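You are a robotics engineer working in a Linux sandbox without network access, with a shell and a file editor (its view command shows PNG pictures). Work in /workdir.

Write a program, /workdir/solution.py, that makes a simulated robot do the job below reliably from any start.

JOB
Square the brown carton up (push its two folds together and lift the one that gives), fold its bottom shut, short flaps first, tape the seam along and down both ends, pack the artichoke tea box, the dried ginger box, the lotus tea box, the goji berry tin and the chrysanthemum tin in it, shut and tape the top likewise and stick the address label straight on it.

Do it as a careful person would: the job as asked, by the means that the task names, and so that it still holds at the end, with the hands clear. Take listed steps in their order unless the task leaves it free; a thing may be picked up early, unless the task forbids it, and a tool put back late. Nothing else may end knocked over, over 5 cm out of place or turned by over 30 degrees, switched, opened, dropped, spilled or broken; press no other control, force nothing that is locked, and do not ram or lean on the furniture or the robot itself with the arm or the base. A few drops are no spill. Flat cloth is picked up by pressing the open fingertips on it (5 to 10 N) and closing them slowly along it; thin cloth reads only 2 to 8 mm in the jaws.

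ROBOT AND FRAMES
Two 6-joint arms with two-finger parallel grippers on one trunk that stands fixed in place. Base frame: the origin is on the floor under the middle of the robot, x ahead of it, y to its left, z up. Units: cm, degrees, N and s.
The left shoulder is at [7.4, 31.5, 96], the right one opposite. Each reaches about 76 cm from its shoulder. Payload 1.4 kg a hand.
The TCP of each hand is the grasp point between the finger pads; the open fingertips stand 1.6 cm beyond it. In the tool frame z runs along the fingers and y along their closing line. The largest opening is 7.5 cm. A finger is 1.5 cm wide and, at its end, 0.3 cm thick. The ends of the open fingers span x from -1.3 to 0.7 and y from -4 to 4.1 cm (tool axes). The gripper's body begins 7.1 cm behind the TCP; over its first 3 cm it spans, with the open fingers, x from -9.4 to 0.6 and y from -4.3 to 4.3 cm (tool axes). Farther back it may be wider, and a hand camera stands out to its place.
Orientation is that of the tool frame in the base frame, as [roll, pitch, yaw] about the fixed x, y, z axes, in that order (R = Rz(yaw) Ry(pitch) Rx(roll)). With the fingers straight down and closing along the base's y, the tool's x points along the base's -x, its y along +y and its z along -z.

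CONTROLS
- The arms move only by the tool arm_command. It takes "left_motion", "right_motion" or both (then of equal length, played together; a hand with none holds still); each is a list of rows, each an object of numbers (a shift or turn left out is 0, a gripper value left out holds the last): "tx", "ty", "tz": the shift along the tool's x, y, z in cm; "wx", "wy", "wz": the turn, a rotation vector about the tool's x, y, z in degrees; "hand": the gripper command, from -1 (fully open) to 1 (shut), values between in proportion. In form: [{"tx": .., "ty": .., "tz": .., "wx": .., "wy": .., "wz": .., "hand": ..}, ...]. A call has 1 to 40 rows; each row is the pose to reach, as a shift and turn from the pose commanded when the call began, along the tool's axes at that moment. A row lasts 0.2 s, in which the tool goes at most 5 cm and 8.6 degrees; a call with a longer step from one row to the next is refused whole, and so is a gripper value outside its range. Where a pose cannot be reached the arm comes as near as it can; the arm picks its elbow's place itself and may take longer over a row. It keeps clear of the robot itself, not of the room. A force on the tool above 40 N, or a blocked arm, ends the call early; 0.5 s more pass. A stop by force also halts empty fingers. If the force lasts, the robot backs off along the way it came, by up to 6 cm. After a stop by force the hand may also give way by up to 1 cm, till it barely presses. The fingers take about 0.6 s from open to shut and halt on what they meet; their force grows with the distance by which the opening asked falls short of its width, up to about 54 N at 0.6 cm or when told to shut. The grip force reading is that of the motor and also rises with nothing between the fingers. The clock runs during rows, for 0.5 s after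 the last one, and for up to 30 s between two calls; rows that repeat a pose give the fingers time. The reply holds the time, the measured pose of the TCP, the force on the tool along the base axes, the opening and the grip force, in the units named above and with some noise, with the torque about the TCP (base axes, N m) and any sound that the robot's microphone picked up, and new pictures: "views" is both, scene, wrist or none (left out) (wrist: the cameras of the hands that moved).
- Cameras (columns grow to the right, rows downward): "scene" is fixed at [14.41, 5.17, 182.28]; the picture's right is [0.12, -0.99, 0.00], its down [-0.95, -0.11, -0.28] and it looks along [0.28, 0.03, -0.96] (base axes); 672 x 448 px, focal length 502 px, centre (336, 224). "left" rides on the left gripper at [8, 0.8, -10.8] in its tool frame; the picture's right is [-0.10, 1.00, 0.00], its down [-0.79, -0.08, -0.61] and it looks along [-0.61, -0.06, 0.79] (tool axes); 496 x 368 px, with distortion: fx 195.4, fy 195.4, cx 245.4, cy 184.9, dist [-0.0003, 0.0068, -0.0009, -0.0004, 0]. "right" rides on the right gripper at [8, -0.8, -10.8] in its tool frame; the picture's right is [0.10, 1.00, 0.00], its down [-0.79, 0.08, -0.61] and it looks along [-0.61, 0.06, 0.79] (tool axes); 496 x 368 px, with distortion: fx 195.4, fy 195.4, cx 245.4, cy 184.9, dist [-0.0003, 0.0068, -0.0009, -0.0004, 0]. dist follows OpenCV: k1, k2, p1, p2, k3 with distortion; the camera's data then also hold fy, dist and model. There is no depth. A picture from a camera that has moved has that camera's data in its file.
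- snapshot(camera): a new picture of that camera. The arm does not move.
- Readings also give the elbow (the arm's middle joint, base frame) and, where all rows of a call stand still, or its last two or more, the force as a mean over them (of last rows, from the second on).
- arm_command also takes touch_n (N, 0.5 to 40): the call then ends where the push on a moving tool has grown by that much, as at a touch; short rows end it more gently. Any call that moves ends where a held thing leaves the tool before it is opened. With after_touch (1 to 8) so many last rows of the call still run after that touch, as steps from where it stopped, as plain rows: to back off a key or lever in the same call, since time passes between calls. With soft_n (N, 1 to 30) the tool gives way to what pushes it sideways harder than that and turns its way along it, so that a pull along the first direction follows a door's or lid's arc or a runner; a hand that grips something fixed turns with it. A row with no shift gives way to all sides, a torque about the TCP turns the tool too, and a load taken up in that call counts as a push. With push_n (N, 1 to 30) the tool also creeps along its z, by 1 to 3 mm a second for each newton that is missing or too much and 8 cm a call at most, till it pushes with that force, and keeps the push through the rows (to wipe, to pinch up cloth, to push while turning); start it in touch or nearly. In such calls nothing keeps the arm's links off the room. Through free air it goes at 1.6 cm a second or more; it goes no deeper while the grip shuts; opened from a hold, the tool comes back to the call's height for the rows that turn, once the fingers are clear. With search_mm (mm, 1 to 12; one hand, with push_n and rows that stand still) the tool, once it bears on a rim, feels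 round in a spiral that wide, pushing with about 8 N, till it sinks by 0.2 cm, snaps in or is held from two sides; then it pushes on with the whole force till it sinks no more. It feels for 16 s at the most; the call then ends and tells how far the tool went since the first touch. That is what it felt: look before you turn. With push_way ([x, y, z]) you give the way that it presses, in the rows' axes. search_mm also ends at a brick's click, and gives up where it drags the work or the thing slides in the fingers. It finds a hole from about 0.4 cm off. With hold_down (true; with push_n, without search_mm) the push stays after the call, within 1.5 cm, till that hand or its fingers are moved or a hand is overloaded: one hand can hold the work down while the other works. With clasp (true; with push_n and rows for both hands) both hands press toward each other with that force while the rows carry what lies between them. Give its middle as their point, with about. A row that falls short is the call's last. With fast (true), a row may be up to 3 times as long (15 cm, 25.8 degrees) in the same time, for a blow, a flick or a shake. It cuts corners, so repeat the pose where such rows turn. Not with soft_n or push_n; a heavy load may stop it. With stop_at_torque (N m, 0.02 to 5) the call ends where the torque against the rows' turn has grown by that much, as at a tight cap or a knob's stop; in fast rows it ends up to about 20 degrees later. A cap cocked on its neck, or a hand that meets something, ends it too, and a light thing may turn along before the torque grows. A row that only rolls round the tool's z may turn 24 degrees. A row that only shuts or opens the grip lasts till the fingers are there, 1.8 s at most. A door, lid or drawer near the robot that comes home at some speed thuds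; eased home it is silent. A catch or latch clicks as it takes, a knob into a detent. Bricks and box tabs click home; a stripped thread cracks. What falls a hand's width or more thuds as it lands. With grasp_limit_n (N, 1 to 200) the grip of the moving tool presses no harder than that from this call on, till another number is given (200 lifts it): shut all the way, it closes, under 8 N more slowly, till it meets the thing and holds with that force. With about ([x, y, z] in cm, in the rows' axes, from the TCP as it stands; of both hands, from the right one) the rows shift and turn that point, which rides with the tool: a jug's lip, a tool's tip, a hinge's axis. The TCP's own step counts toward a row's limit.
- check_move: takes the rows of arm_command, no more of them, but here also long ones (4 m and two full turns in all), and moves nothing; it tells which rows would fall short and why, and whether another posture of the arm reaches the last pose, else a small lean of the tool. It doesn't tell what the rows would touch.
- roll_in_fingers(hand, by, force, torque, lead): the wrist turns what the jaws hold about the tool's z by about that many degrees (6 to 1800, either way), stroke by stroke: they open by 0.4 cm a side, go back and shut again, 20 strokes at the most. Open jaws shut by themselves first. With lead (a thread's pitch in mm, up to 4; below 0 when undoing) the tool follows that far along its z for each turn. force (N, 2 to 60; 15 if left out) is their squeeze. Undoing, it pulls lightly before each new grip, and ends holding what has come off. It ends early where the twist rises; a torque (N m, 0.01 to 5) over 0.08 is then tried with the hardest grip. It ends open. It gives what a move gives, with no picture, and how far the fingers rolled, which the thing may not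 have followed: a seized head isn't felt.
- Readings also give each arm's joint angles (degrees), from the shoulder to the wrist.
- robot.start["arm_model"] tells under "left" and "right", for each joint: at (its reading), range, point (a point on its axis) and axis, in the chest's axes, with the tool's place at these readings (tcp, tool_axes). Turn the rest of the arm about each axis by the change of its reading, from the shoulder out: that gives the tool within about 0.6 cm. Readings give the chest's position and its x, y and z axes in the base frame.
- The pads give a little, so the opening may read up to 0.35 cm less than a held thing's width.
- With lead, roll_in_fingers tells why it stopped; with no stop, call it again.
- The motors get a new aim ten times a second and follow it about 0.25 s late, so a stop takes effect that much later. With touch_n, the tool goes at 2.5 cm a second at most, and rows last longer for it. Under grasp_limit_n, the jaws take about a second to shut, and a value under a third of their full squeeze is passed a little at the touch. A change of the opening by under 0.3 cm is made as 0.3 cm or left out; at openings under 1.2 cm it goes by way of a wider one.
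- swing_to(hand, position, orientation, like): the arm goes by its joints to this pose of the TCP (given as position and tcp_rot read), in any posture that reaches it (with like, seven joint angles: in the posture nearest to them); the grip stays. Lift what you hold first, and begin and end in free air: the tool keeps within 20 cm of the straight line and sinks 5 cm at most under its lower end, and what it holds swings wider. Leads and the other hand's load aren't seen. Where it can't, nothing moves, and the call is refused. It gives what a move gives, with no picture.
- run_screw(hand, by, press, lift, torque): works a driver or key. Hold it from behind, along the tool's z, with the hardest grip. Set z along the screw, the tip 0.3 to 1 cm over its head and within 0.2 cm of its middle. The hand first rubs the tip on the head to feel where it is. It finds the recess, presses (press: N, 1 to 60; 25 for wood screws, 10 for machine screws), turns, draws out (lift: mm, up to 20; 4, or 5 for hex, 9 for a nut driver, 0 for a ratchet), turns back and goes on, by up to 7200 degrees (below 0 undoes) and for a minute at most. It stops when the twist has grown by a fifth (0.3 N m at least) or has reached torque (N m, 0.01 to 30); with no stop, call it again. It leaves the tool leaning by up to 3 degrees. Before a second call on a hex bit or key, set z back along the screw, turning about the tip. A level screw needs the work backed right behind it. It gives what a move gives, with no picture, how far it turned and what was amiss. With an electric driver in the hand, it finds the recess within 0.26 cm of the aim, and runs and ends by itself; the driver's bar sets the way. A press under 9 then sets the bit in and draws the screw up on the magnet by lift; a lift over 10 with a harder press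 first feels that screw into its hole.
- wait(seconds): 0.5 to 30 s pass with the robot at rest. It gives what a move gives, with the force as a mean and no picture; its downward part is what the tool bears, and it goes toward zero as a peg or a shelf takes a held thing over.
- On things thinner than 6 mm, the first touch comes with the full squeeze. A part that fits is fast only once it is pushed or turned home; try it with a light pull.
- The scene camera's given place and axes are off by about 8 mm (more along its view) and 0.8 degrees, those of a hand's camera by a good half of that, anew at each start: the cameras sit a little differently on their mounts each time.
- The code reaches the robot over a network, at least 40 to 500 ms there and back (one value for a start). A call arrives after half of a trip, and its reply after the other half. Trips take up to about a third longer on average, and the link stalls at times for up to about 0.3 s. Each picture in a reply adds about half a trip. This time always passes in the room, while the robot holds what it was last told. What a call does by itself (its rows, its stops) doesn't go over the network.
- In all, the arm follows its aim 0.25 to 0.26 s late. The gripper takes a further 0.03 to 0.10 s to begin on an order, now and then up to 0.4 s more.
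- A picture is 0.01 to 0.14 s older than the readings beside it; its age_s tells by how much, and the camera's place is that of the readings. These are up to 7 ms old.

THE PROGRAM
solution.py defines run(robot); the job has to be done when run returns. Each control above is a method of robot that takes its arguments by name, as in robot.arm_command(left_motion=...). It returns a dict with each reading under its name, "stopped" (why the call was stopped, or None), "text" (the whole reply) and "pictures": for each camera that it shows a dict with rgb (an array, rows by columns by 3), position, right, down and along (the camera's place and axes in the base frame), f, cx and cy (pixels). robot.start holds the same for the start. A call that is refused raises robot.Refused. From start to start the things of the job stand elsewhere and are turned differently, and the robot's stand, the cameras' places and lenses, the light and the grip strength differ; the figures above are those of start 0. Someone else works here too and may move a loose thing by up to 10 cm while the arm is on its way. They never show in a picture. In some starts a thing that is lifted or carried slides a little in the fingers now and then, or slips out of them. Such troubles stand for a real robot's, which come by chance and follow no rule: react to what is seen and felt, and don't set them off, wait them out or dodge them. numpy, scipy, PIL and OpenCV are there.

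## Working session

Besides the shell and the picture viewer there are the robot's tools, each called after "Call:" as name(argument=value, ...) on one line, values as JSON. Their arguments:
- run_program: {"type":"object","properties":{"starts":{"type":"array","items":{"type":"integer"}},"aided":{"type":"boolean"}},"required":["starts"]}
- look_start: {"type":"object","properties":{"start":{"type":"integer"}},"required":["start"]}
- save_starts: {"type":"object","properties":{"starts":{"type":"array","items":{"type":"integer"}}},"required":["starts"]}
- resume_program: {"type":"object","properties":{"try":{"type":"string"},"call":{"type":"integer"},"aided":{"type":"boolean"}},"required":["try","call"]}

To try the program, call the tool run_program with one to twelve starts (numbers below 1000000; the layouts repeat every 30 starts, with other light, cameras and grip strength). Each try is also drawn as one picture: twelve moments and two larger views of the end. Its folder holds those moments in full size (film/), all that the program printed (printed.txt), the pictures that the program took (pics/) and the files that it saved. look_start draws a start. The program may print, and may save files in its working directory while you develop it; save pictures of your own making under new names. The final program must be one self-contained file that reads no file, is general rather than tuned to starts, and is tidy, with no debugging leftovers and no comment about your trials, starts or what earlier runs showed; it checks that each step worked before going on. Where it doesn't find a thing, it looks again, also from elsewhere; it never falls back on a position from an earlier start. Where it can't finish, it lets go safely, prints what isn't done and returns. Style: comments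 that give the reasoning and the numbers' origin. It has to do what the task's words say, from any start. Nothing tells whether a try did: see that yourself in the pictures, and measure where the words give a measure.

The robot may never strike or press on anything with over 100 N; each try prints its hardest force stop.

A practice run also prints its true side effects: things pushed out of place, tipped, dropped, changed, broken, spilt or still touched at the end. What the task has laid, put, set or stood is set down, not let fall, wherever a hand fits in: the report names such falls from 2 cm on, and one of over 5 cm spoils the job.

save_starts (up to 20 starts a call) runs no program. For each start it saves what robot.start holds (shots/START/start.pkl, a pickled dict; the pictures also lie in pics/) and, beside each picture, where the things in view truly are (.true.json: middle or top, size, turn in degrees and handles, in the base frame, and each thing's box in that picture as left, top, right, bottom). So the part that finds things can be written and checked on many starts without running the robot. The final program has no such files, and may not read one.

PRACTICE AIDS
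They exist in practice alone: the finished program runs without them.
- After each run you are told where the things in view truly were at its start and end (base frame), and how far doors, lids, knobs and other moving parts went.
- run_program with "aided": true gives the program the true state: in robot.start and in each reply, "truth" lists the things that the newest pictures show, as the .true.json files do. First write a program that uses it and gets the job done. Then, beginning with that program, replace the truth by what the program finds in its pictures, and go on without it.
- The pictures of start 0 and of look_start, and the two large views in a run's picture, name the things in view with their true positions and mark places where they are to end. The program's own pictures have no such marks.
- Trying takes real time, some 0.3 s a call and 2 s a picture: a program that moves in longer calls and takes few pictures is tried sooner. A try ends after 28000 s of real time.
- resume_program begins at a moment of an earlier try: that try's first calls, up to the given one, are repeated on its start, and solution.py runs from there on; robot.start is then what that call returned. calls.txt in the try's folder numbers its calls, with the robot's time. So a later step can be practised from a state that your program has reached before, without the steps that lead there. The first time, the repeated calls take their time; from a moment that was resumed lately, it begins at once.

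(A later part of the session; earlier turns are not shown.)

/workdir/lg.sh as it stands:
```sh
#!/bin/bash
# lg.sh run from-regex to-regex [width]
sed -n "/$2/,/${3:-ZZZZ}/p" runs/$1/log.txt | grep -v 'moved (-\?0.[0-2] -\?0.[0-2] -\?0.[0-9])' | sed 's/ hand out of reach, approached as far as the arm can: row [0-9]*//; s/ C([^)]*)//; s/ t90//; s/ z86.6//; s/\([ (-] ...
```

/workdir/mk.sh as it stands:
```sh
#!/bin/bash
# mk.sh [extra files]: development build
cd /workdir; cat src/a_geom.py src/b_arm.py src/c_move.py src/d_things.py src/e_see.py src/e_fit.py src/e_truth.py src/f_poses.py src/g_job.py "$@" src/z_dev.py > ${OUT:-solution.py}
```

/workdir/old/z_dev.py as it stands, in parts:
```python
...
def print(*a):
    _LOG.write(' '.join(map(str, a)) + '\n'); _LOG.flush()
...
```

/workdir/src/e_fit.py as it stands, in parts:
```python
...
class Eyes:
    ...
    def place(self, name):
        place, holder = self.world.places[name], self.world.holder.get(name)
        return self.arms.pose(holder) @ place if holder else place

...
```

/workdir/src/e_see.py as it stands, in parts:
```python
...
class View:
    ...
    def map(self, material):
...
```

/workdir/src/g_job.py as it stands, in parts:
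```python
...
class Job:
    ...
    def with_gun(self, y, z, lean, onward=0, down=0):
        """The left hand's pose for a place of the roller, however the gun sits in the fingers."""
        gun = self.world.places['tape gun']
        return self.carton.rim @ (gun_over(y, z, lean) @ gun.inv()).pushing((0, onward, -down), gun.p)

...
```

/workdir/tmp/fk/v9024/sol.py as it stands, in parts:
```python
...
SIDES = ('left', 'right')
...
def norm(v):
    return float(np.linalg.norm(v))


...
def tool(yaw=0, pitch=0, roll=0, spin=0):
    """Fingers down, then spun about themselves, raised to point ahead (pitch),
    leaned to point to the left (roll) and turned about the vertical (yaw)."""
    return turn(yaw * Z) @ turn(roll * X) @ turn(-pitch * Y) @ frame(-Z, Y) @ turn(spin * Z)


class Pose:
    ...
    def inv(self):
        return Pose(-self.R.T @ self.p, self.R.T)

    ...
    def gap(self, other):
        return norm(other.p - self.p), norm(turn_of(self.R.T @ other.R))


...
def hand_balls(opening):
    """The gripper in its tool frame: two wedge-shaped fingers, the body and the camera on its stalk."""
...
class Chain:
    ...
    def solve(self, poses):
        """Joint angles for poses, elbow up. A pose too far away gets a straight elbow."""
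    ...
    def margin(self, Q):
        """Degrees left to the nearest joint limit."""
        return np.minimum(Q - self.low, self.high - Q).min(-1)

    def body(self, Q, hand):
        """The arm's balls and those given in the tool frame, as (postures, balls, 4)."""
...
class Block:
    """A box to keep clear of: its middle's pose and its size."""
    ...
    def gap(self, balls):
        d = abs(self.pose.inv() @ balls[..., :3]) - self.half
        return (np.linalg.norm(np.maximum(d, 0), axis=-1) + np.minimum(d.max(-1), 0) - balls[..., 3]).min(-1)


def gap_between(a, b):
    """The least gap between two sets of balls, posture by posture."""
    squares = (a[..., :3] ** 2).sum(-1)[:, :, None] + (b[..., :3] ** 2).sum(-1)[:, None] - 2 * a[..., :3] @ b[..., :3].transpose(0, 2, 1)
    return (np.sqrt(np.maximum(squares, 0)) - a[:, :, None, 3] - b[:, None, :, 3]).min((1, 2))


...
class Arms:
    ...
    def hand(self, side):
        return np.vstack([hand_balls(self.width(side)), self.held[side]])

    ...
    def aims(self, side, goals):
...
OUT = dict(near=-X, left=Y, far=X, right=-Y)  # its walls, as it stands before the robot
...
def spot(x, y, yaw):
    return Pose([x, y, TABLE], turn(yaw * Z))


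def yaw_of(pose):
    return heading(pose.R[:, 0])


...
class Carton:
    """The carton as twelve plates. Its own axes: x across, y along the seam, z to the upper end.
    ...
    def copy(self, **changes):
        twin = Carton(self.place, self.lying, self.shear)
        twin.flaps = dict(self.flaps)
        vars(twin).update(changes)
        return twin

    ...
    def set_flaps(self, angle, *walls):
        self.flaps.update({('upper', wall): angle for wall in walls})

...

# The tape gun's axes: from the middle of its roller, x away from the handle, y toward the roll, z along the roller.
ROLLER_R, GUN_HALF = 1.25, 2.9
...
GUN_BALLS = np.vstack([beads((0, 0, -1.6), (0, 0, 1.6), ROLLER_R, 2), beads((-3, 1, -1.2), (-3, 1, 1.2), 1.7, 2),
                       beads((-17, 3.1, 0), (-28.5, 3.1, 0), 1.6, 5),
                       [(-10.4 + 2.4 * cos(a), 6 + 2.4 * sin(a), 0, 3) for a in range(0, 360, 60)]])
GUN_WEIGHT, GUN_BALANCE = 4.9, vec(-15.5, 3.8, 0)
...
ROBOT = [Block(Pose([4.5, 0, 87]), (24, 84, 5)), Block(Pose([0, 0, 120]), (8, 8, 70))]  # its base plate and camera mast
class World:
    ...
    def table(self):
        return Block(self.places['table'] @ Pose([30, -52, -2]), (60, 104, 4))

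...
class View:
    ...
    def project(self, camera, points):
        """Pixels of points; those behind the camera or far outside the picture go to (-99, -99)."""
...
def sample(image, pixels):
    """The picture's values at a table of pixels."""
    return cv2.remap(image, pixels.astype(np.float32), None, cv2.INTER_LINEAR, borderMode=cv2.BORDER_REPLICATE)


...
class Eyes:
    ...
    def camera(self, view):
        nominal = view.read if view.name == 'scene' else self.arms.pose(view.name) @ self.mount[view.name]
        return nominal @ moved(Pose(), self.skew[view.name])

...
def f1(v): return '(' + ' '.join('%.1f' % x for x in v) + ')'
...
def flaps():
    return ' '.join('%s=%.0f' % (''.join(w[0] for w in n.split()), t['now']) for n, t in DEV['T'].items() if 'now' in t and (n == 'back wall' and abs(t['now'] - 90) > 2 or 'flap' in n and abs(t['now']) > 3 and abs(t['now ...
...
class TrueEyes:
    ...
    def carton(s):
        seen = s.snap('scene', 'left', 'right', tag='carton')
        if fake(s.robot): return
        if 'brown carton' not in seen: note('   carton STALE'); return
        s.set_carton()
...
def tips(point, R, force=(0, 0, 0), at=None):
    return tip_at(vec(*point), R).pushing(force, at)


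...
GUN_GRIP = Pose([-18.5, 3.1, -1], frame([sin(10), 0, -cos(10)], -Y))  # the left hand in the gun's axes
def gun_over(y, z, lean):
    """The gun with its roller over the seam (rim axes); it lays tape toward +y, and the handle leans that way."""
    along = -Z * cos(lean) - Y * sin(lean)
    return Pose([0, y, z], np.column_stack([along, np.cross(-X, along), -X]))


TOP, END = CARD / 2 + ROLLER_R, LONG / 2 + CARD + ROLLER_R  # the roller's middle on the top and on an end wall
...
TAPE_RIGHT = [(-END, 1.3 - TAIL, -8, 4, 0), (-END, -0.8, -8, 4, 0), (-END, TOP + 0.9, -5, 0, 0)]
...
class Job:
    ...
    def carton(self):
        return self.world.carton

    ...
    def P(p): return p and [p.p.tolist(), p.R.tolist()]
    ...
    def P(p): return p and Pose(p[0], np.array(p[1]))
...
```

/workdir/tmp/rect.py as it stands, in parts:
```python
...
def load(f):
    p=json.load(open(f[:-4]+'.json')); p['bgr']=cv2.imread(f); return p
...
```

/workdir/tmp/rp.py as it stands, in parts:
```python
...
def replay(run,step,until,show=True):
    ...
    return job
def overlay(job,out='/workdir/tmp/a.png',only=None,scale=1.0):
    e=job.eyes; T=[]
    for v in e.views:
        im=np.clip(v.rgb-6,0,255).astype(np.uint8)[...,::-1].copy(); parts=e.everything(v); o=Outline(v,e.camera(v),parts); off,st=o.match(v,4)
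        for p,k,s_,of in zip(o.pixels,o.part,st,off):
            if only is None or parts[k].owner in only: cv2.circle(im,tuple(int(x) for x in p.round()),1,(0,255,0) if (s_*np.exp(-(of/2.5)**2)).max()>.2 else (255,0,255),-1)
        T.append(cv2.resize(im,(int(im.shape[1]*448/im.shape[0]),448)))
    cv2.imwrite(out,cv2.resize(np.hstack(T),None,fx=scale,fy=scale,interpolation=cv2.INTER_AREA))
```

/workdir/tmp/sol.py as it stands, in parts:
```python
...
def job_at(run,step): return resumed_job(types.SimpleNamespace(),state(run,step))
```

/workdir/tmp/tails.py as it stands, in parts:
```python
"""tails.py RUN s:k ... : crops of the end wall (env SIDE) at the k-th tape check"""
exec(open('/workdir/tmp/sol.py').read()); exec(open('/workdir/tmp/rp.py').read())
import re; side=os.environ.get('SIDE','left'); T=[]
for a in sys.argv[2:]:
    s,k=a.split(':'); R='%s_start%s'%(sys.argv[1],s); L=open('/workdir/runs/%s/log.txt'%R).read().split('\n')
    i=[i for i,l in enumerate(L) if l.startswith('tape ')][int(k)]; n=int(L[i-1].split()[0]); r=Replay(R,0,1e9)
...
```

```bash
cd /workdir; ./lg.sh 033_start45 '^== 7' 'ZZZ' 190 | grep -v 'see carton' | head -70
```

```text
== 7 packing: call 190, clock 336, cpu 77.3
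grasp lotus tea box [0 0] ease .3
194  see lotus  q0.91/59  (44.6 32.5 76.8 -88.0) D(.6 -1.0 .0 -2.0)
195 round |l(0 .1 .2) w7.17 D(.2 -.8 -1.0) (-10.3 25.5 2.8) y31 t0 ftf=-5
197  see lotus  q0.92/46  (44.6 32.5 76.8 -87.9) D(.6 -1.0 .0 -2.1)
198 grip |l(0 -.1 0) w5.75 D(.2 -.8 -1.1) (-10.2 25.5 2.8) y31 t0 ftf=-5
TROUBLE the lotus tea box has slipped out
grasp lotus tea box [0 0] ease .3
210  see lotus  q0.91/60  (44.6 32.5 76.8 -88.1) D(.6 -1.0 .0 -1.9)
211 round |l(-.1 .1 .3) w7.14 D(.2 -.8 -1.3) (-10.1 25.5 2.8) y31 t0 ftf=-5
213  see lotus  q0.92/47  (44.6 32.4 76.8 -88.1) D(.6 -.9 .0 -1.9)
214 grip |l(-.1 -.1 .2) w5.85 D(.2 -.8 -1.3) (-10.1 25.6 2.8) y31 t0 ftf=-5
TROUBLE the lotus tea box has slipped out
grasp lotus tea box [0 0] ease .1
226  see lotus  q0.91/60  (44.5 32.5 76.8 -88.9) D(.5 -1.0 .0 -2.1)
227 round |l(0 .1 .2) w7.21 D(.2 -.8 -1.3) (-10.3 25.4 2.8) y30 t0 ftf=-5
229  see lotus  q0.92/47  (44.5 32.4 76.8 -88.7) D(.5 -.9 .0 -2.3)
230 grip |l(-.1 0 .1) w5.92 D(.2 -.8 -1.3) (-10.2 25.4 2.8) y30 t0 ftf=-5
TROUBLE the lotus tea box has slipped out
grasp lotus tea box [0 0] ease 0
242  see lotus  q0.87/61  (44.3 32.5 76.8 -89.4) D(.6 -1.0 .0 -1.6)
243 round |l(-.2 .0 .1) w7.24 D(.2 -.8 -1.1) (-10.4 25.3 2.8) y30 t0 ftf=-5
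245  see lotus  q0.92/47  (44.4 32.5 76.8 -89.0) D(.5 -1.0 .0 -2.0)
246 grip |l(-.1 -.1 0) w5.13 D(.2 -.8 -1.2) (-10.4 25.4 2.8) y30 t0 ftf=-5
253 in |l(.0 -.3 .1) w4.52 D(.3 -.8 -1.1) (4.0 5.1 7.9) y-1 t12 ftf=-5
254 set |l(0 -.2 .8) w4.52 D(.3 -.8 -1.1) (4.1 5.2 3.2) y-1 t12 ftf=-5
258  see lotus  q0.81/26 1/3 (47.0 7.9 76.7 57.9) D(-.1 -.9 .0 .1)
258 out |l(-.1 .1 -.4) w5.41 D(.6 -.7 -1.1) (3.9 5.4 2.7) y-1 t0 ftf=-5
grasp chrysanthemum tin [330   0] ease 1.8
262  see chrysa q0.91/40  (47.6 21.7 76.8 6.0) D(.2 -1.0 .0 .0)
263 round |l(.1 .0 .3) w7.21 D(.5 -.7 -.9) (-2.5 17.5 2.8) y31 t0 ftf=-5
265  see chrysa q0.91/46  (47.5 21.7 76.8 6.0) D(.3 -1.0 .0 .0)
266 grip |l(-.2 0 -.2) w5.41 D(.5 -.7 -.9) (-2.6 17.5 2.8) y31 t0 ftf=-5
273 in |l(.1 .0 .1) w5.13 D(.0 -.9 -1.5) (-3.1 -1.5 8.1) y-65 t8 ftf=-5
274 set |l(-.1 -.1 .2) w5.13 D(.0 -.9 -1.5) (-3.1 -1.4 2.8) y-65 t8 ftf=-5
278  see chrysa q0.74/25 2/3 (37.4 5.6 76.7 58.5) D(-.1 -.8 -.3 0)
278 out |l(-.1 .2 -.2) w6.12 D(-.5 -.9 -1.5) (-3.5 -1.5 2.4) y-65 t0 ftf=-8
grasp dried ginger box [180   0] ease .9
282  see dried  q0.75/45 0/3 (52.2 32.7 76.8 -88.5) D(.4 -1.2 .0 -1.5)
283 round |l(.0 -.1 .3) w7.24 D(-.5 -.9 -1.6) (-4.3 29.3 2.8) y31 t0 ftf=-8
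285  see dried  q0.62/46 2/3 (51.9 33.0 76.8 -85.2) D(.7 -1.5 .0 -4.8)
286 grip |l(-.1 -.1 .0) w4.83 D(-.5 -.9 -1.6) (-4.3 29.3 2.8) y31 t0 ftf=-8
294 in |l(-.3 -.1 0) w4.49 D(.3 -.8 -1.0) (3.7 -6.8 8.1) y-1 t12 ftf=-8
295 set |l(-.2 -.1 .3) w4.49 D(.3 -.8 -1.0) (3.7 -6.7 3.2) y-2 t12 ftf=-8
299  see dried  q0.61/20 1/3 (40.2 -2.0 76.7 59.5) D(-.3 -1.1 .0 -4.5)
299 out |l(-.1 .1 -.4) w5.41 D(.5 -.8 -1.0) (3.7 -6.7 2.7) y-3 t0 ftf=-8
grasp goji berry tin [285   0] ease 3.0
303  see goji b q0.75/43 0/3 (57.7 22.2 76.8 6.0) D(.1 -1.5 .0 .0)
304 round |l(-.1 -.1 .2) w7.21 D(.5 -.8 -1.1) (6.3 22.9 2.8) y32 t0 ftf=-8
306  see goji b q0.62/40 0/3 (57.6 21.6 76.8 6.0) D(.2 -.9 .0 .0)
307 grip |l(-.1 .1 .0) w5.30 D(.4 -.8 -1.1) (6.3 22.9 2.8) y32 t0 ftf=-8
314 in |l(.2 0 .1) w5.17 D(.3 -.8 -1.3) (-2.9 -7.6 8.3) y-23 t6 ftf=-8
315 set |l(.1 0 .4) w5.17 D(.2 -.8 -2.3) (-3.0 -7.6 3.1) y-23 t7 ftf=-8
319  see goji b q0.81/28 1/3 (33.6 .9 76.7 58.3) D(.0 -.9 .0 0)
319 out |l(.1 .2 -.4) w6.09 D(-.4 -.7 -3.2) (-3.4 -7.4 2.7) y-25 t0 ftf=-8
grasp artichoke tea box [160   0] ease 1.5
323  see artich q0.71/43 0/3 (59.4 32.8 76.8 -89.0) D(.6 -1.3 .0 -1.0)
324 round |l(-.1 -.1 .2) w7.17 D(-.3 -.7 -3.4) (2.6 33.2 2.8) y32 t0 ftf=-8
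326  see artich q0.72/46 0/3 (59.5 32.6 76.8 -88.2) D(.5 -1.1 .0 -1.8)
327 grip |l(.0 -.2 -.1) w4.79 D(-.3 -.7 -3.5) (2.7 33.1 2.8) y16 t0 ftf=-8
TROUBLE the artichoke tea box has slipped out
GAVE UP the artichoke tea box has slipped out clock 545
```

```bash
cd /workdir; ./lg.sh 033_start48 '^== 7' 'ZZZ' 200 | grep -v 'see carton' | grep -vE '^[0-9]+ (in|set|out)' | head -48; echo; ./lg.sh 033_start35 '^== 7' '^== 8' 200 | grep -E 'grasp|grip|out|>>' | cut -c1-150;  ./lg.sh 033_start41 '^== 7' '^== 8' 200 | grep -E 'grasp|grip|out|>>' | cut -c1-150
```

```text
== 7 packing: call 191, clock 362, cpu 74.0
grasp lotus tea box [190   0] ease .7
195  see lotus  q0.71/62 1/3 (56.1 31.0 76.8 90.7) D(-.9 .5 .0 -.7)
196 round |l(0 .2 .3) w7.19 D(-.7 0 .5) (-10.6 29.2 2.8) y37 t0 
198  see lotus  q0.93/52  (56.1 31.0 76.8 89.9) D(-.9 .5 .0 .1)
199 grip |l(0 .1 0) w5.44 D(-.7 0 .4) (-10.5 29.2 2.8) y37 t0 
211  see lotus  q0.77/21 1/3 (52.3 4.5 76.7 51.4) D(-.7 .5 .0 2.6)
grasp chrysanthemum tin [90 -5] ease 1.4
215  see chrysa q0.60/37 1/3 (58.6 20.2 76.8 6.0) D(-.8 .5 .0 .0)
216 round |l(.1 .1 .4) w7.18 D(-.7 .1 .7) (-2.2 22.3 2.8) y38 t0 
218  see chrysa q0.68/48 0/3 (58.6 20.2 76.8 6.0) D(-.8 .5 .0 .0)
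219 grip |l(.1 .1 .2) w5.68 D(-.7 .1 .8) (-2.2 22.3 2.8) y38 t0 
TROUBLE the chrysanthemum tin has slipped out
   >> 222  left (row 5: joint 4 at its end (1 is at the shoulder); short by 1.4 cm and .0 degrees)
grasp chrysanthemum tin [90 -5] ease 1.3
232  see chrysa q0.65/38 0/3 (58.4 20.2 76.8 6.0) D(-.8 .5 .0 .0)
233 round |l(.0 .1 .4) w7.15 D(-.8 0 .5) (-2.3 22.1 2.8) y33 t0 
235  see chrysa q0.70/46 0/3 (58.4 20.2 76.8 6.0) D(-.8 .5 .0 .0)
236 grip |l(.0 .1 .2) w5.66 D(-.8 0 .5) (-2.3 22.2 2.8) y34 t0 
248  see chrysa q0.52/22 0/3 (41.9 3.1 76.7 52.4) D(-.1 .7 -.3 0)
grasp dried ginger box [180 -20] ease 1.1
252  see dried  q0.61/45 1/3 (63.7 30.8 76.8 -91.1) D(-1.1 .7 .0 1.1)
253 round |l(.2 .0 .5) w7.16 D(-1.5 .1 -.4) (-4.9 33.7 2.8) y38 t0 ftf=-8
255  see dried  q0.00/0 1/3 NO q0.29   (63.7 30.8 76.8 -91.1) D(-1.1 .7 .0 1.1)
260  see dried  q0.90/36  (63.6 31.0 76.8 -90.3) D(-1.0 .5 .0 .3)
grasp dried ginger box [180 -20] ease 1.1
263  see dried  q0.59/45 0/3 (63.6 30.8 76.8 -90.5) D(-1.0 .7 .0 .5)
264 round |l(.1 .1 .5) w7.16 D(-1.4 .1 -.4) (-4.9 33.7 2.8) y38 t0 ftf=-8
266  see dried  q0.00/0 0/3 NO q0.27   (63.6 30.8 76.8 -90.5) D(-1.0 .7 .0 .5)
271  see dried  q0.86/37 2/3 (63.6 31.0 76.8 -90.2) D(-1.0 .5 .0 .2)
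grasp dried ginger box [180 -20] ease 1.1
274  see dried  q0.59/45 0/3 (63.6 30.9 76.8 -90.5) D(-1.0 .6 .0 .5)
275 round |l(.1 0 .5) w7.16 D(-1.4 .1 -.3) (-4.9 33.7 2.8) y38 t0 ftf=-8
277  see dried  q0.00/0 1/3 NO q0.31   (63.6 30.9 76.8 -90.5) D(-1.0 .6 .0 .5)
282  see dried  q0.87/38  (63.6 31.0 76.8 -90.3) D(-1.0 .5 .0 .3)
grasp dried ginger box [180 -20] ease 1.1
285  see dried  q0.54/45 1/3 (63.6 30.9 76.8 -90.3) D(-1.0 .6 .0 .3)
286 round |l(.1 .0 .5) w7.16 D(-1.4 .1 -.3) (-4.9 33.7 2.8) y38 t0 ftf=-8
288  see dried  q0.00/0 1/3 NO q0.32   (63.6 30.9 76.8 -90.3) D(-1.0 .6 .0 .3)
293  see dried  q0.89/37  (63.6 31.0 76.8 -90.4) D(-1.0 .5 .0 .4)
grasp dried ginger box [180 -20] ease 1.1
296  see dried  q0.65/45 1/3 (63.6 30.9 76.8 -90.5) D(-1.0 .6 .0 .5)
297 round |l(.2 0 .4) w7.16 D(-1.4 .1 -.3) (-4.9 33.7 2.8) y38 t0 ftf=-8
299  see dried  q0.00/0 1/3 NO q0.30   (63.6 30.9 76.8 -90.5) D(-1.0 .6 .0 .5)
304  see dried  q0.90/38  (63.6 31.0 76.8 -90.3) D(-1.0 .5 .0 .3)
TROUBLE the dried ginger box does not stay in place
grasp dried ginger box [180 -20] ease 1.1
314  see dried  q0.66/44 0/3 (63.6 30.8 76.8 -90.7) D(-1.0 .7 .0 .7)

grasp lotus tea box [190   0] ease .4
208 grip |l(.0 .1 .1) w5.72 D(.5 -.8 -1.3) (-13.5 30.5 2.8) y29 t0 
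220 out |l(-.1 -.1 -.3) w5.47 D(1.0 -.6 -1.8) (4.4 4.9 2.7) y-2 t0 
grasp chrysanthemum tin [0 0] ease 2.4
228 grip |l(-.1 .1 .0) w5.67 D(.9 -.7 -1.7) (-6.4 22.1 2.8) y29 t0 
240 out |l(.2 -.1 -.1) w6.05 D(0 -.7 -2.9) (-3.0 -1.7 2.4) y79 t0 ftf=-8
grasp dried ginger box [0 0] ease .9
248 grip |l(.0 0 0) w4.78 D(.1 -.7 -3.2) (-7.4 33.9 2.8) y29 t0 ftf=-8
261 out |l(.1 0 -.2) w5.40 D(.9 -.7 -.7) (4.2 -6.9 2.7) y-4 t0 ftf=-8
grasp goji berry tin [15  0] ease 1.5
269 grip |l(.0 .1 .1) w5.42 D(.8 -.7 -.3) (1.7 27.1 2.8) y31 t0 ftf=-8
281 out |l(.2 .2 -.4) w6.12 D(-.1 -.7 -3.4) (-3.1 -7.3 2.7) y78 t0 ftf=-8
grasp artichoke tea box [-20   0] ease 1.5
289 grip |l(.1 -.2 .1) w4.83 D(.1 -.7 -3.9) (-.9 37.5 2.8) y13 t0 ftf=-8
301 out |l(0 0 -.5) w5.42 D(.4 -.4 -2.5) (-2.3 5.6 2.7) y-0 t0 ftf=-8
grasp lotus tea box [190   0] ease .3
210 grip |l(.3 0 .1) w5.74 D(-.5 1.3 .8) (-13.6 32.7 2.8) y36 t0 ftf=-5
222 out |l(-.2 -.2 -.4) w5.45 D(0 1.5 1.0) (2.9 7.5 2.7) y1 t0 ftf=-5
grasp chrysanthemum tin [90  0] ease 1.8
230 grip |l(.0 -.1 .1) w5.48 D(-.1 1.5 1.1) (-5.3 25.6 2.8) y36 t0 ftf=-5
242 out |l(.2 .0 -.3) w6.15 D(-.9 1.2 1.1) (-3.9 0 2.4) y2 t0 ftf=-9
grasp dried ginger box [170   0] ease 1.0
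250 grip |l(.0 -.1 .1) w5.16 D(-.8 1.2 1.5) (-8.1 36.9 2.8) y35 t0 ftf=-9
263 out |l(0 -.3 -.3) w5.42 D(-.2 1.3 2.0) (3.3 -4.7 2.7) y-0 t0 ftf=-9
grasp goji berry tin [0 0] ease 1.7
271 grip |l(.0 -.1 .1) w5.71 D(-.3 1.4 2.0) (2.3 31.5 2.8) y37 t0 ftf=-9
283 out |l(.1 -.1 -.4) w6.15 D(-.9 1.1 -.9) (-3.6 -5.8 2.7) y83 t0 ftf=-9
grasp artichoke tea box [170 -15] ease 1.7
291 grip |l(.2 .1 .5) w4.58 D(-.8 1.2 -.8) (-1.5 41.8 3.3) y28 t13 ftf=-9
303 out |l(.1 .0 -.1) w5.37 D(-.8 1.5 2.0) (-4.2 7.4 2.7) y2 t0 ftf=-9
```

```bash
cd /workdir; grep -h -i 'block' runs/0[123]*/log.txt | sed 's/^ *>> [0-9]* //' | sed -E 's/row [0-9]+/row N/' | cut -c1-260 | sort | uniq -c | sort -rn | head -8; grep -l -i 'block' runs/0[123]*/log.txt | tr '\n' ' '
```

```text
     22 stopped in row N (left hand): the arm was blocked; the commanded pose is now the measured one
      2 stopped in row N (right hand): the arm was blocked (hand on something outside); the commanded pose is now the measured one
      2 stopped in row N (right hand): the arm was blocked (hand on something outside); 
      2 stopped in row N (left hand): the arm was blocked; the commanded pose is now th
      1 stopped in row N (left hand): the arm was blocked; the commanded pose is now the measured one right hand out of reach, approached as far as the arm can: row 4 (row 4: joint 4 at its end (1 is at the shoulder); short by 1.1 cm and 2.0 degrees)
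      1 stopped in row N (left hand): the arm was blocked; the commanded pose is now the measured one right hand out of reach, approached as far as the arm can: row 18 (row 18: joint 4 at its end (1 is at the shoulder); short by 1.3 cm and 7.0 degrees)
      1 stopped in row N (left hand): the arm was blocked; the commanded pose is now the measured one left hand out of reach, approached as far as the arm can: row 7 (row 7: the arm would meet the other arm; short by 1.8 cm and 0.0 degrees)
      1 stopped in row N (left hand): the arm was blocked (hand on something outside); t
runs/010_start119/log.txt runs/011_start29/log.txt runs/019_start89/log.txt runs/025_start18/log.txt runs/025_start21/log.txt runs/026_start18/log.txt runs/029_start17/log.txt runs/029_start2/log.txt runs/030_start2/log.txt runs/031_start2/log.txt 
```

```bash
cd /workdir; cat > tmp/blk.py <<'E'
import json,glob,numpy as np,re
for f in sorted(glob.glob('/workdir/runs/0[123]*/dat.jsonl')):
    lg=open(f.replace('dat.jsonl','log.txt')).read()
    if 'blocked' not in lg: continue
    D=[d for d in map(json.loads,open(f)) if 'r' in d]
    k=0
    for a,b in zip(D,D[1:]):
        s=b['r'].get('stopped') or ''
        if 'blocked' in s and k<2:
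            k+=1; h='left' if 'left' in s else 'right'
            print(f.split('/')[-2],b['n'],s[8:30],'dt %.1f'%(b['r']['clock']-a['r']['clock']),'q',np.round(b['r'][h+'_joint angles']).astype(int)[[0,1,3,4,5,6]],'F',b['r'][h+'_wrist_force'],'T',b['r'][h+'_ft_torque'],'w',b['r'][h+'_width'])
E
python3 tmp/blk.py; grep -n -A3 '^ *>> [0-9]* .*blocked' runs/031_start2/log.txt | cut -c1-160 | head -8
```

```text
010_start119 13 in row 4 (left hand):  dt 6.2 q [ 24  40 102  20  95  22] F [-1.3, 0.9, 1.2] T [0.08, 0.06, -0.01] w 0.0
011_start29 15 in row 25 (left hand): dt 6.2 q [ 57  28 112 -40 118   3] F [-0.3, -0.5, 0.3] T [0.15, -0.23, 0.01] w 2.19
011_start29 16 in row 26 (left hand): dt 6.3 q [ 49  23 122 -46 106   5] F [-2.2, 3.5, 0.0] T [0.23, 0.06, 0.0] w 2.19
025_start18 96 in row 9 (right hand): dt 3.0 q [ 41   2 130 -14  81   0] F [0.9, 0.5, 1.2] T [0.14, -0.03, 0.0] w 3.15
025_start21 155 in row 9 (right hand): dt 3.0 q [ 45   1 130 -14  88  -2] F [1.6, 0.4, 1.4] T [0.1, -0.07, -0.05] w 3.16
026_start18 78 in row 8 (left hand):  dt 2.9 q [35 24 91 18 88 -3] F [-0.1, -0.6, 1.2] T [-0.07, 0.04, 0.01] w 7.45
029_start17 136 in row 17 (left hand): dt 4.9 q [ 29  -8 108   3  87  14] F [0.0, -0.4, -2.3] T [0.19, 0.02, 0.01] w 2.19
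029_start17 138 in row 1 (left hand):  dt 1.5 q [ 29  -9 107  -1  87  14] F [-0.6, -0.2, -1.5] T [0.18, 0.1, 0.0] w 2.19
029_start2 123 in row 18 (left hand): dt 5.4 q [ 25  -2 101  -2  75  11] F [-0.3, -0.5, -2.5] T [-0.04, -0.07, 0.04] w 2.18
029_start2 124 in row 5 (left hand):  dt 2.3 q [25 -1 97  2 75 10] F [0.5, -0.7, -1.6] T [0.13, -0.01, 0.01] w 2.18
030_start2 15 in row 3 (left hand):  dt 1.9 q [ 25  -5 105   1  78  11] F [-0.2, -0.2, -4.1] T [0.05, -0.16, 0.0] w 2.18
030_start2 18 in row 3 (left hand):  dt 1.9 q [ 25  -3 106   5  78  10] F [-0.3, 0.5, -3.1] T [0.04, -0.18, 0.02] w 2.18
031_start2 145 in row 8 (left hand):  dt 2.7 q [ 69   8 101  -7 122   0] F [0.3, -0.5, -3.3] T [-0.06, -0.06, -0.02] w 2.18
031_start2 197 in row 10 (left hand): dt 3.3 q [-21 -18 108  72  68 -56] F [1.6, 0.7, 2.3] T [-0.03, 0.1, 0.0] w 0.0
69:   >> 145 stopped in row 8 (left hand): the arm was blocked; the commanded pose is now the measured one left hand out of reach, approached as far as the arm 
70-TROUBLE an arm was held up
71-160  see carton q0.71/330  (45.4 2.9 -35.5) sh88 f[90,90,90,90] D(1.3 -1.0 -2.5) t90 
72-place view ease 3.1
--
92:   >> 197 stopped in row 10 (left hand): the arm was blocked; the commanded pose is now the measured one
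93-205  see carton q0.47/414 3/5 (33.3 4.0 -37.5) sh90 f[95,90,94,92] D(12.2 -1.4 -2.5) t180 
94-   >> 206  right hand out of reach, approached as far as the arm can: row 3 (row 3: joint 4 at its end (1 is at the shoulder); short by 0.5 cm and 0.0 degree
```

```bash
cd /workdir; grep -n 'LEAN' runs/031_start0/solution.py | cut -c1-220 | head; for s in 0 1 13 17 18 2 21 24 26 4 7; do echo -n "$s: "; grep -E '^variant' runs/031_start$s/log.txt | head -1 | tr '\n' ' '; grep -E -A9 '^[0-9]+ top' runs/031_start$s/log.txt | grep -E 'top|heard|taped|^tape|wall' | sed -E 's/\|r\([^)]*\)//; s/w2.[0-9]*//; s/ t90//; s/^ *>> //; s/heard: //; s/  +/ /g' | head -5 | tr '\n' ';' | cut -c1-330; grep -m1 -E '^tape [0-9?]' runs/031_start$s/log.txt | awk '{print $3}'; echo; done
```

```text
565:BOARD, BOARD_LEAN = vec(0.3, 42.2, 30.4), Pose(R=turn(29 * Y)) @ Pose(15.2 * Z)
569:          'instruction board': [(BOARD_LEAN, BOARD + 1)],
797:    'instruction board': [Part(cuboid(*BOARD), BOARD_LEAN, 'white')],
1326:LEAN = 76
1327:TAPE_LEFT = [(END + 0.9, TOP, 54, 0, 0), (END + 0.9, -1, LEAN - 8, 0, 0), (END, -1.2, LEAN - 4, -4.5, 0), (END, 0.5 - TAIL, LEAN, -4.5, 1),
1328:             (END + 2.5, 0.5 - TAIL, LEAN, 0, 0)]
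0: variant lean(68) 011011

1: variant lean(84) 444 top |l(-0.2 1.2 -1.9) D(-0.3 0.2 1.7) (-0.2 12.3 -0.9);445 rip, rip, snap, rip, snap;446 taped |l(0.3 -0.0 0.2) D(-0.3 0.2 1.7) ;tape 9999999999999999999999 998999 999999;tape ok True;
000000

13: variant lean(68) 001000

17: variant lean(68) 100000

18: variant lean(76) 000000

2: variant lean(76);alt() 112111

21: variant lean(76);alt() 425 top |l(0.0 1.2 -1.4) D(-0.3 0.1 0.1) (0.1 12.5 -0.7);426 rip, snap;426 taped |l(0.3 0.1 -0.1) D(-0.3 0.1 0.1) ;tape 7788898899967889989999 890791 878988;tape ok False;
000000

24: variant lean(68);alt() 146 top |l(0.0 1.2 -2.6) D(0.1 0.8 0.4) (-0.3 12.2 -1.7);147 rip, snap;147 taped |l(0.1 0.3 0.1) D(-0.0 0.8 0.4) ;tape 9999999999999999888999 999999 999999;tape ok True;
999999

26: variant lean(84);alt() 154244

4: variant lean(76) 176 top |l(-0.0 1.4 -2.6) D(-1.1 -0.3 0.7) (-0.2 12.7 -1.8);177 snap;177 taped |l(0.2 0.1 0.7) D(-1.1 -0.4 0.7) ;tape 9999999999999999999999 000000 799899;tape ok False;
000000

7: variant lean(68);alt() 388 top |l(-0.2 1.0 -2.1) D(0.8 0.3 0.9) (-0.2 12.4 -1.5);389 rip, snap;389 taped |l(0.2 0.3 0.1) D(0.8 0.3 0.9) ;tape 9999999999999999999999 195494 877766;tape ok False;
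000000
```

```bash
cd /workdir; cat tmp/sol.py; cat tmp/both.sh; cat > tmp/gap.py <<'E'
exec(open('/workdir/tmp/sol.py').read()); exec(open('/workdir/tmp/rp.py').read())
import re
for s in sys.argv[1:]:
    R='033_start'+s; L=open('/workdir/runs/%s/log.txt'%R).read()
    L=L[L.index('== 4'):]
    n=int(re.findall(r'(\d+)  see tape g[^\n]*slid',L)[1])
    job=replay(R,4,n+2,False); a=job.arms
    qr=a.chain['right'].solve([a.aim['right']]); br=a.chain['right'].body(qr,a.hand('right'))
    ps=a.aims('left',[job.with_gun(*st[:5]) for st in TAPE_RIGHT]); ql=a.chain['left'].solve(ps); bl=a.chain['left'].body(ql,a.hand('left'))
    d=np.linalg.norm(bl[:,:,None,:3]-br[:,None,:,:3],axis=-1)-bl[:,:,None,3]-br[:,None,:,3]
    nh=14+len(hand_balls(0))
    k=d.min((1,2)).argmin(); i,j=np.unravel_index(d[k].argmin(),d[k].shape)
    print(s,f1([*job.carton.place.p[:2],yaw_of(job.carton.place)]),'qr',qr.round()[0],'arm-arm',d[:,:nh].min((1,2))[1:7].round(1),'gun-links',d[:,nh:,:14].min((1,2))[1:7].round(1),'gun-hand %.1f'%d[:,nh:,14:].min(),k,i,j)
E
cd tmp; timeout 550 python3 gap.py 47 37 32 45 48 52 2>&1 | tail
```

```text
"""LOADER (exec it; do not overwrite): builds src (or $SOL) as module S, exports its names; dat(run), state(run,step), job_at(run,step)"""
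import os; os.environ["OMP_NUM_THREADS"]=os.environ["OPENBLAS_NUM_THREADS"]="1"
import sys,json,glob,importlib.util,subprocess,atexit,shutil,types
_d='/workdir/tmp/fk/v%d'%os.getpid(); os.makedirs(_d,exist_ok=True); os.chdir(_d); atexit.register(shutil.rmtree,_d,True)
if 'SOL' not in os.environ: subprocess.run('OUT=%s/sol.py /workdir/mk.sh %s'%(_d,os.environ.get('EXTRA','/dev/null')),shell=True)
_sp=importlib.util.spec_from_file_location('sol',os.environ.get('SOL',_d+'/sol.py')); S=importlib.util.module_from_spec(_sp); _sp.loader.exec_module(S)
globals().update({k:v for k,v in vars(S).items() if not k.startswith('__')})
def dat(run): return [json.loads(l) for l in open('/workdir/runs/%s/dat.jsonl'%run)]
def state(run,step): return open_state([d for d in dat(run) if d.get('step')==step][-1]['state'])
def job_at(run,step): return resumed_job(types.SimpleNamespace(),state(run,step))
#!/bin/bash
cd /workdir; f=$1; shift; (python3 tmp/$f 0 "$@" > tmp/c0.txt 2>&1 & python3 tmp/$f 1 "$@" > tmp/c1.txt 2>&1; wait); cat tmp/c0.txt tmp/c1.txt | grep -v "^replay" | cut -c1-150 | head -${N:-60}
47 (44.7 -0.9 -33.1) qr [  1.  54.  70.  70.  27. -36.] arm-arm [9.5 6.  3.4 4.6 7.2 7.4] gun-links [ 0.6 -0.4  0.6  1.7  6.3  4.5] gun-hand 4.4 2 60 3
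37 (41.8 0.9 -27.8) qr [  6.  56.  67.  75.  28. -36.] arm-arm [9.4 6.  3.5 4.9 7.2 7.5] gun-links [ 0.7 -0.   1.1  2.3  7.2  5.2] gun-hand 4.3 2 60 3
32 (43.6 1.9 -32.1) qr [  4.  51.  76.  61.  25. -25.] arm-arm [11.   7.9  5.5  6.8  9.   9.3] gun-links [2.4 1.8 2.6 3.9 8.1 6.4] gun-hand 4.7 2 60 3
45 (44.2 3.3 -34.3) qr [  5.  47.  84.  47.  25. -12.] arm-arm [11.2  8.6  6.5  7.7  9.9 10. ] gun-links [4.5 4.8 6.3 7.1 9.6 7.9] gun-hand 4.5 1 59 5
48 (46.8 -2.1 -35.7) qr [  0.  55.  68.  70.  26. -30.] arm-arm [10.   7.1  4.9  6.2  7.6  9. ] gun-links [4.2 4.  5.2 6.5 8.5 8.5] gun-hand 4.9 2 60 3
52 (45.4 1.1 -38.5) qr [ 4. 42. 92. 39. 27. -3.] arm-arm [11.   8.7  7.   7.9 10.  10.3] gun-links [5.  5.4 7.3 7.7 9.8 8.5] gun-hand 3.9 4 49 21
```

```bash
cd /workdir; cat > tmp/br.py <<'E'
exec(open('/workdir/tmp/sol.py').read())
job=job_at('033_start32',4); a=job.arms; a.fault={s:np.zeros(6) for s in SIDES}
gunb=np.c_[GUN_GRIP.inv()@GUN_BALLS[:,:3],GUN_BALLS[:,3]]; hl=np.vstack([hand_balls(2.2),gunb]); nh=14+len(hand_balls(0))
lean=float(sys.argv[1])
path=[(-END-1.7,TOP+1,lean+6),(-END-1.7,-1,lean),(-END-1.7,-4.5,lean),(-END,-4.5,lean),(-11,TOP,lean+6),(-8,TOP,12),(-5,TOP,14),(-2,TOP,18),(2,TOP,22)]
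fam=[(x,y,yaw,p,sp) for x in (5.3,) for y in (-8,-6) for yaw in (100,110,120,130,140) for p in (50,62,74,82) for sp in (-30,0,30,60,90,120)]
def br(x,y,yaw,p,sp,up=0,f=0): return tips((x,y,0.35+up),tool(yaw,p,0,sp),-f*Z)
T=[];names='joint carton room armarm gunlink gunhand'.split()
places=[(x,y,w,u) for x,y in ((41,1),(44,1),(44,4),(47,-2)) for w in (-25,-33,-41) for u in (0,1)]
for x,y,w,u in places:
    c=Carton(spot(x,y,w),False,90); c.set_flaps(90,*OUT)
    if u: c.flaps.update({('lower',k):90 for k in OUT})
    rim=c.rim; a.load['left']=GUN_WEIGHT*Z,GUN_GRIP.inv()@GUN_BALANCE
    gl=[rim@gun_over(*s)@GUN_GRIP for s in path]; bl=a.chain['left'].body(a.chain['left'].solve(gl),hl); al=a.chain['left'].body(a.chain['left'].solve(a.aims('left',gl[:4])),hl)[:,:nh]
    ch=a.chain['right']; g=[rim@br(*f,0,10) for f in fam]; Q=ch.solve(g); Qa=ch.solve(a.aims('right',g)); Qu=ch.solve([rim@br(*f,3) for f in fam])
    B=ch.body(Q,hand_balls(0)); Ba=ch.body(Qa,hand_balls(0)); far=np.r_[np.ones(14,bool),hand_balls(0)[:,2]<-3]
    box=Block(c.pose,(15.7,22.7,10.4))
    e=[np.min([ch.margin(q) for q in (Q,Qa,Qu)],0)/8, box.gap(B[:,far])+1, np.min([b.gap(B[:,4:]) for b in ROBOT+[job.world.table()]],0),
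       np.min([gap_between(np.broadcast_to(l,(len(fam),)+l.shape),Ba) for l in al],0)-4.7,
       np.min([gap_between(np.broadcast_to(l[nh:],(len(fam),)+l[nh:].shape),B[:,:14]) for l in bl],0)-1,
       np.min([gap_between(np.broadcast_to(l[nh:],(len(fam),)+l[nh:].shape),B[:,14:]) for l in bl],0)+.3]
    T.append(e)
T=np.array(T); E=T.min(1)
for k in np.argsort(-np.minimum(E,2).mean(0))[:8]: print(fam[k],'mean %.1f'%np.minimum(E[:,k],2).mean(),dict(zip(names,T[:,:,k].mean(0).round(1))), 'min',T[:,:,k].min(0).round(1))
k0=np.argmax(np.minimum(E,2).mean(0))
for p,e,t in zip(places,E,T):
    k=e.argmax(); print(p,'fixed %.1f'%e[k0],names[t[:,k0].argmin()],'| best %.1f'%e[k],fam[k],names[t[:,k].argmin()])
E
cd tmp; python3 br.py 2 | sed 's/np.float64//g'
```

```text
(5.3, -8, 110, 82, 60) mean 1.7 {'joint': (2.1), 'carton': (2.2), 'room': (9.4), 'armarm': (3.1), 'gunlink': (2.9), 'gunhand': (2.3)} min [1.  2.2 6.1 0.6 1.3 2.2]
(5.3, -8, 110, 82, 30) mean 1.7 {'joint': (2.2), 'carton': (2.3), 'room': (6.6), 'armarm': (3.0), 'gunlink': (2.3), 'gunhand': (2.0)} min [1.  2.3 2.8 0.4 1.2 2. ]
(5.3, -8, 120, 74, 60) mean 1.3 {'joint': (2.1), 'carton': (2.3), 'room': (11.4), 'armarm': (1.6), 'gunlink': (4.7), 'gunhand': (2.6)} min [ 0.7  2.3  8.1 -0.5  1.7  2.5]
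(5.3, -8, 110, 74, 30) mean 1.2 {'joint': (3.1), 'carton': (2.6), 'room': (8.6), 'armarm': (1.8), 'gunlink': (2.2), 'gunhand': (1.8)} min [ 1.9  2.6  4.9 -0.7  1.4  1.8]
(5.3, -8, 120, 82, 30) mean 1.2 {'joint': (1.3), 'carton': (2.1), 'room': (6.5), 'armarm': (2.2), 'gunlink': (4.0), 'gunhand': (2.5)} min [-0.8  2.1  2.8 -0.1  1.7  2.4]
(5.3, -8, 120, 82, 60) mean 1.1 {'joint': (1.2), 'carton': (2.0), 'room': (9.7), 'armarm': (2.4), 'gunlink': (4.4), 'gunhand': (2.6)} min [-1.3  2.   6.1 -0.1  1.1  2.6]
(5.3, -8, 120, 82, 0) mean 1.1 {'joint': (1.4), 'carton': (2.3), 'room': (5.4), 'armarm': (2.3), 'gunlink': (3.1), 'gunhand': (1.6)} min [-0.3  2.3  1.6 -0.2  2.1  1.6]
(5.3, -8, 100, 82, 60) mean 1.0 {'joint': (2.5), 'carton': (2.6), 'room': (9.0), 'armarm': (3.6), 'gunlink': (1.9), 'gunhand': (1.3)} min [ 0.1  2.6  6.1  1.5 -0.1  1.3]
(41, 1, -25, 0) fixed 1.4 joint | best 1.4 (5.3, -8, 110, 82, 30) gunlink
(41, 1, -25, 1) fixed 1.2 armarm | best 1.2 (5.3, -8, 110, 82, 60) armarm
(41, 1, -33, 0) fixed 2.2 carton | best 2.2 (5.3, -8, 110, 82, 60) carton
(41, 1, -33, 1) fixed 2.2 armarm | best 2.2 (5.3, -8, 110, 82, 60) armarm
(41, 1, -41, 0) fixed 2.2 carton | best 2.7 (5.3, -8, 140, 62, 120) gunhand
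(41, 1, -41, 1) fixed 1.6 joint | best 2.7 (5.3, -8, 140, 62, 120) gunhand
(44, 1, -25, 0) fixed 1.3 joint | best 1.3 (5.3, -8, 110, 82, 60) joint
(44, 1, -25, 1) fixed 1.3 armarm | best 1.3 (5.3, -8, 110, 82, 60) armarm
(44, 1, -33, 0) fixed 2.2 joint | best 2.2 (5.3, -8, 110, 82, 60) joint
(44, 1, -33, 1) fixed 2.2 joint | best 2.2 (5.3, -8, 110, 82, 60) joint
(44, 1, -41, 0) fixed 2.2 carton | best 2.7 (5.3, -8, 140, 62, 120) gunhand
(44, 1, -41, 1) fixed 2.2 carton | best 2.7 (5.3, -8, 140, 62, 120) gunhand
(44, 4, -25, 0) fixed 1.7 joint | best 1.7 (5.3, -8, 110, 82, 60) joint
(44, 4, -25, 1) fixed 1.7 joint | best 1.8 (5.3, -8, 110, 82, 30) gunlink
(44, 4, -33, 0) fixed 2.2 carton | best 2.3 (5.3, -8, 120, 74, 60) carton
(44, 4, -33, 1) fixed 2.2 carton | best 2.2 (5.3, -8, 110, 82, 60) carton
(44, 4, -41, 0) fixed 2.2 carton | best 2.8 (5.3, -6, 140, 62, 120) armarm
(44, 4, -41, 1) fixed 2.1 joint | best 2.7 (5.3, -8, 140, 62, 120) gunhand
(47, -2, -25, 0) fixed 1.0 joint | best 1.0 (5.3, -8, 110, 82, 30) joint
(47, -2, -25, 1) fixed 0.6 armarm | best 0.6 (5.3, -8, 110, 82, 60) armarm
(47, -2, -33, 0) fixed 1.7 joint | best 1.7 (5.3, -8, 110, 82, 60) joint
(47, -2, -33, 1) fixed 1.7 joint | best 1.7 (5.3, -8, 110, 82, 30) gunlink
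(47, -2, -41, 0) fixed 2.2 carton | best 2.3 (5.3, -8, 120, 74, 60) joint
(47, -2, -41, 1) fixed 2.2 carton | best 2.2 (5.3, -8, 110, 82, 60) carton
```

```bash
cd /workdir/tmp; sed -e 's/,(-11,TOP,lean+6),(-8,TOP,12),(-5,TOP,14),(-2,TOP,18),(2,TOP,22)\]/,(-10.4,TOP,lean+6)]/' -e 's/^fam=.*/fam=[(float(sys.argv[2]),float(sys.argv[3]),yaw,p,sp) for yaw in (100,108,116,124,132,140) for p in (50,62,70,76,82) for sp in (-30,0,30,45,60,75,90,120)]/' -e 's/\[:8\]/[:2]/' -e '/^k0=/,$d' br.py > br2.py; echo "print('  best per place',np.sort(E.max(1)).round(1)[:8])" >> br2.py; for a in "3.5 -7" "3.5 -5" "2 -6" "2 -4" "3.5 -3"; do python3 br2.py 3 $a | sed 's/np.float64//g; s/[(){}'"'"']//g'; done
```

```text
3.5, -7.0, 116, 82, 30 mean 0.8 joint: 1.9, carton: 1.2, room: 6.6, armarm: 1.8, gunlink: 1.5, gunhand: 1.3 min [ 0.8  1.2  2.8 -1.1  0.5  1.3]
3.5, -7.0, 116, 82, 45 mean 0.8 joint: 1.9, carton: 1.1, room: 7.9, armarm: 1.8, gunlink: 1.9, gunhand: 1.6 min [ 0.8  1.1  4.2 -0.8  0.6  1.6]
  best per place [-0.1  0.1  0.1  0.3  0.7  0.8  0.9  0.9]
3.5, -5.0, 116, 82, 45 mean 0.1 joint: 2.1, carton: 0.9, room: 8.0, armarm: 0.6, gunlink: 1.0, gunhand: 2.0 min [ 0.9  0.9  4.2 -2.  -0.8  2. ]
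3.5, -5.0, 116, 82, 60 mean 0.0 joint: 2.1, carton: 0.7, room: 9.7, armarm: 0.6, gunlink: 1.3, gunhand: 1.4 min [ 0.9  0.7  6.1 -2.2 -0.6  1.4]
  best per place [-1.  -0.9 -0.9 -0.8 -0.4 -0.4 -0.3 -0.2]
2.0, -6.0, 116, 82, 60 mean 0.0 joint: 2.0, carton: 0.7, room: 9.4, armarm: 0.9, gunlink: 0.6, gunhand: 0.7 min [ 0.9  0.7  6.1 -1.7 -1.   0.6]
2.0, -6.0, 116, 82, 45 mean -0.2 joint: 2.1, carton: 0.9, room: 7.9, armarm: 1.0, gunlink: 0.4, gunhand: 0.4 min [ 0.9  0.9  4.2 -1.9 -1.   0.3]
  best per place [-1.4 -1.  -0.9 -0.8 -0.5 -0.3 -0.1 -0. ]
2.0, -4.0, 116, 82, 45 mean -0.9 joint: 2.3, carton: 0.7, room: 8.0, armarm: -0.2, gunlink: -0.5, gunhand: 0.6 min [ 1.   0.7  4.2 -2.9 -2.4  0.6]
2.0, -4.0, 116, 82, 60 mean -0.9 joint: 2.3, carton: 0.5, room: 9.6, armarm: -0.3, gunlink: -0.2, gunhand: 0.0 min [ 1.   0.5  6.1 -2.9 -2.3  0. ]
  best per place [-2.2 -2.1 -1.9 -1.8 -1.5 -1.4 -1.3 -1.2]
3.5, -3.0, 116, 82, 45 mean -0.8 joint: 2.3, carton: 0.9, room: 8.0, armarm: -0.6, gunlink: 0.2, gunhand: 0.8 min [ 1.   0.9  4.2 -3.3 -2.1  0.8]
3.5, -3.0, 116, 82, 30 mean -0.9 joint: 2.4, carton: 1.1, room: 6.6, armarm: -0.5, gunlink: -0.2, gunhand: 1.7 min [ 1.1  1.1  2.8 -3.3 -2.3  1.6]
  best per place [-2.2 -2.2 -1.8 -1.7 -1.5 -1.2 -1.  -0.9]
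```

```bash
cd /workdir/tmp; cat > gz.py <<'E'
exec(open('/workdir/tmp/sol.py').read()); exec(open('/workdir/tmp/rp.py').read())
job=replay('033_start48',4,120,False); e=job.eyes; P=e.place('tape gun'); T=[]
for v in e.views:
  for z in (2.45,):
    xs,ys=np.meshgrid(np.arange(-20,4,.04),np.arange(12,-4,-.04)); pts=P@np.dstack([xs,ys,0*xs+z])
    im=sample(v.rgb,v.project(e.camera(v),pts)); im=np.clip((im/255)**.7*255,0,255).astype(np.uint8)[...,::-1].copy()
    for x in range(-20,4,2):
        for y in range(-2,12,2): cv2.circle(im,(int((x+20)/.04),int((12-y)/.04)),2 if x or y else 4,(255,255,0),-1)
    T.append(im)
cv2.imwrite('/workdir/tmp/a.png',np.hstack(T))
E
python3 gz.py
```

```text
(no output)
```

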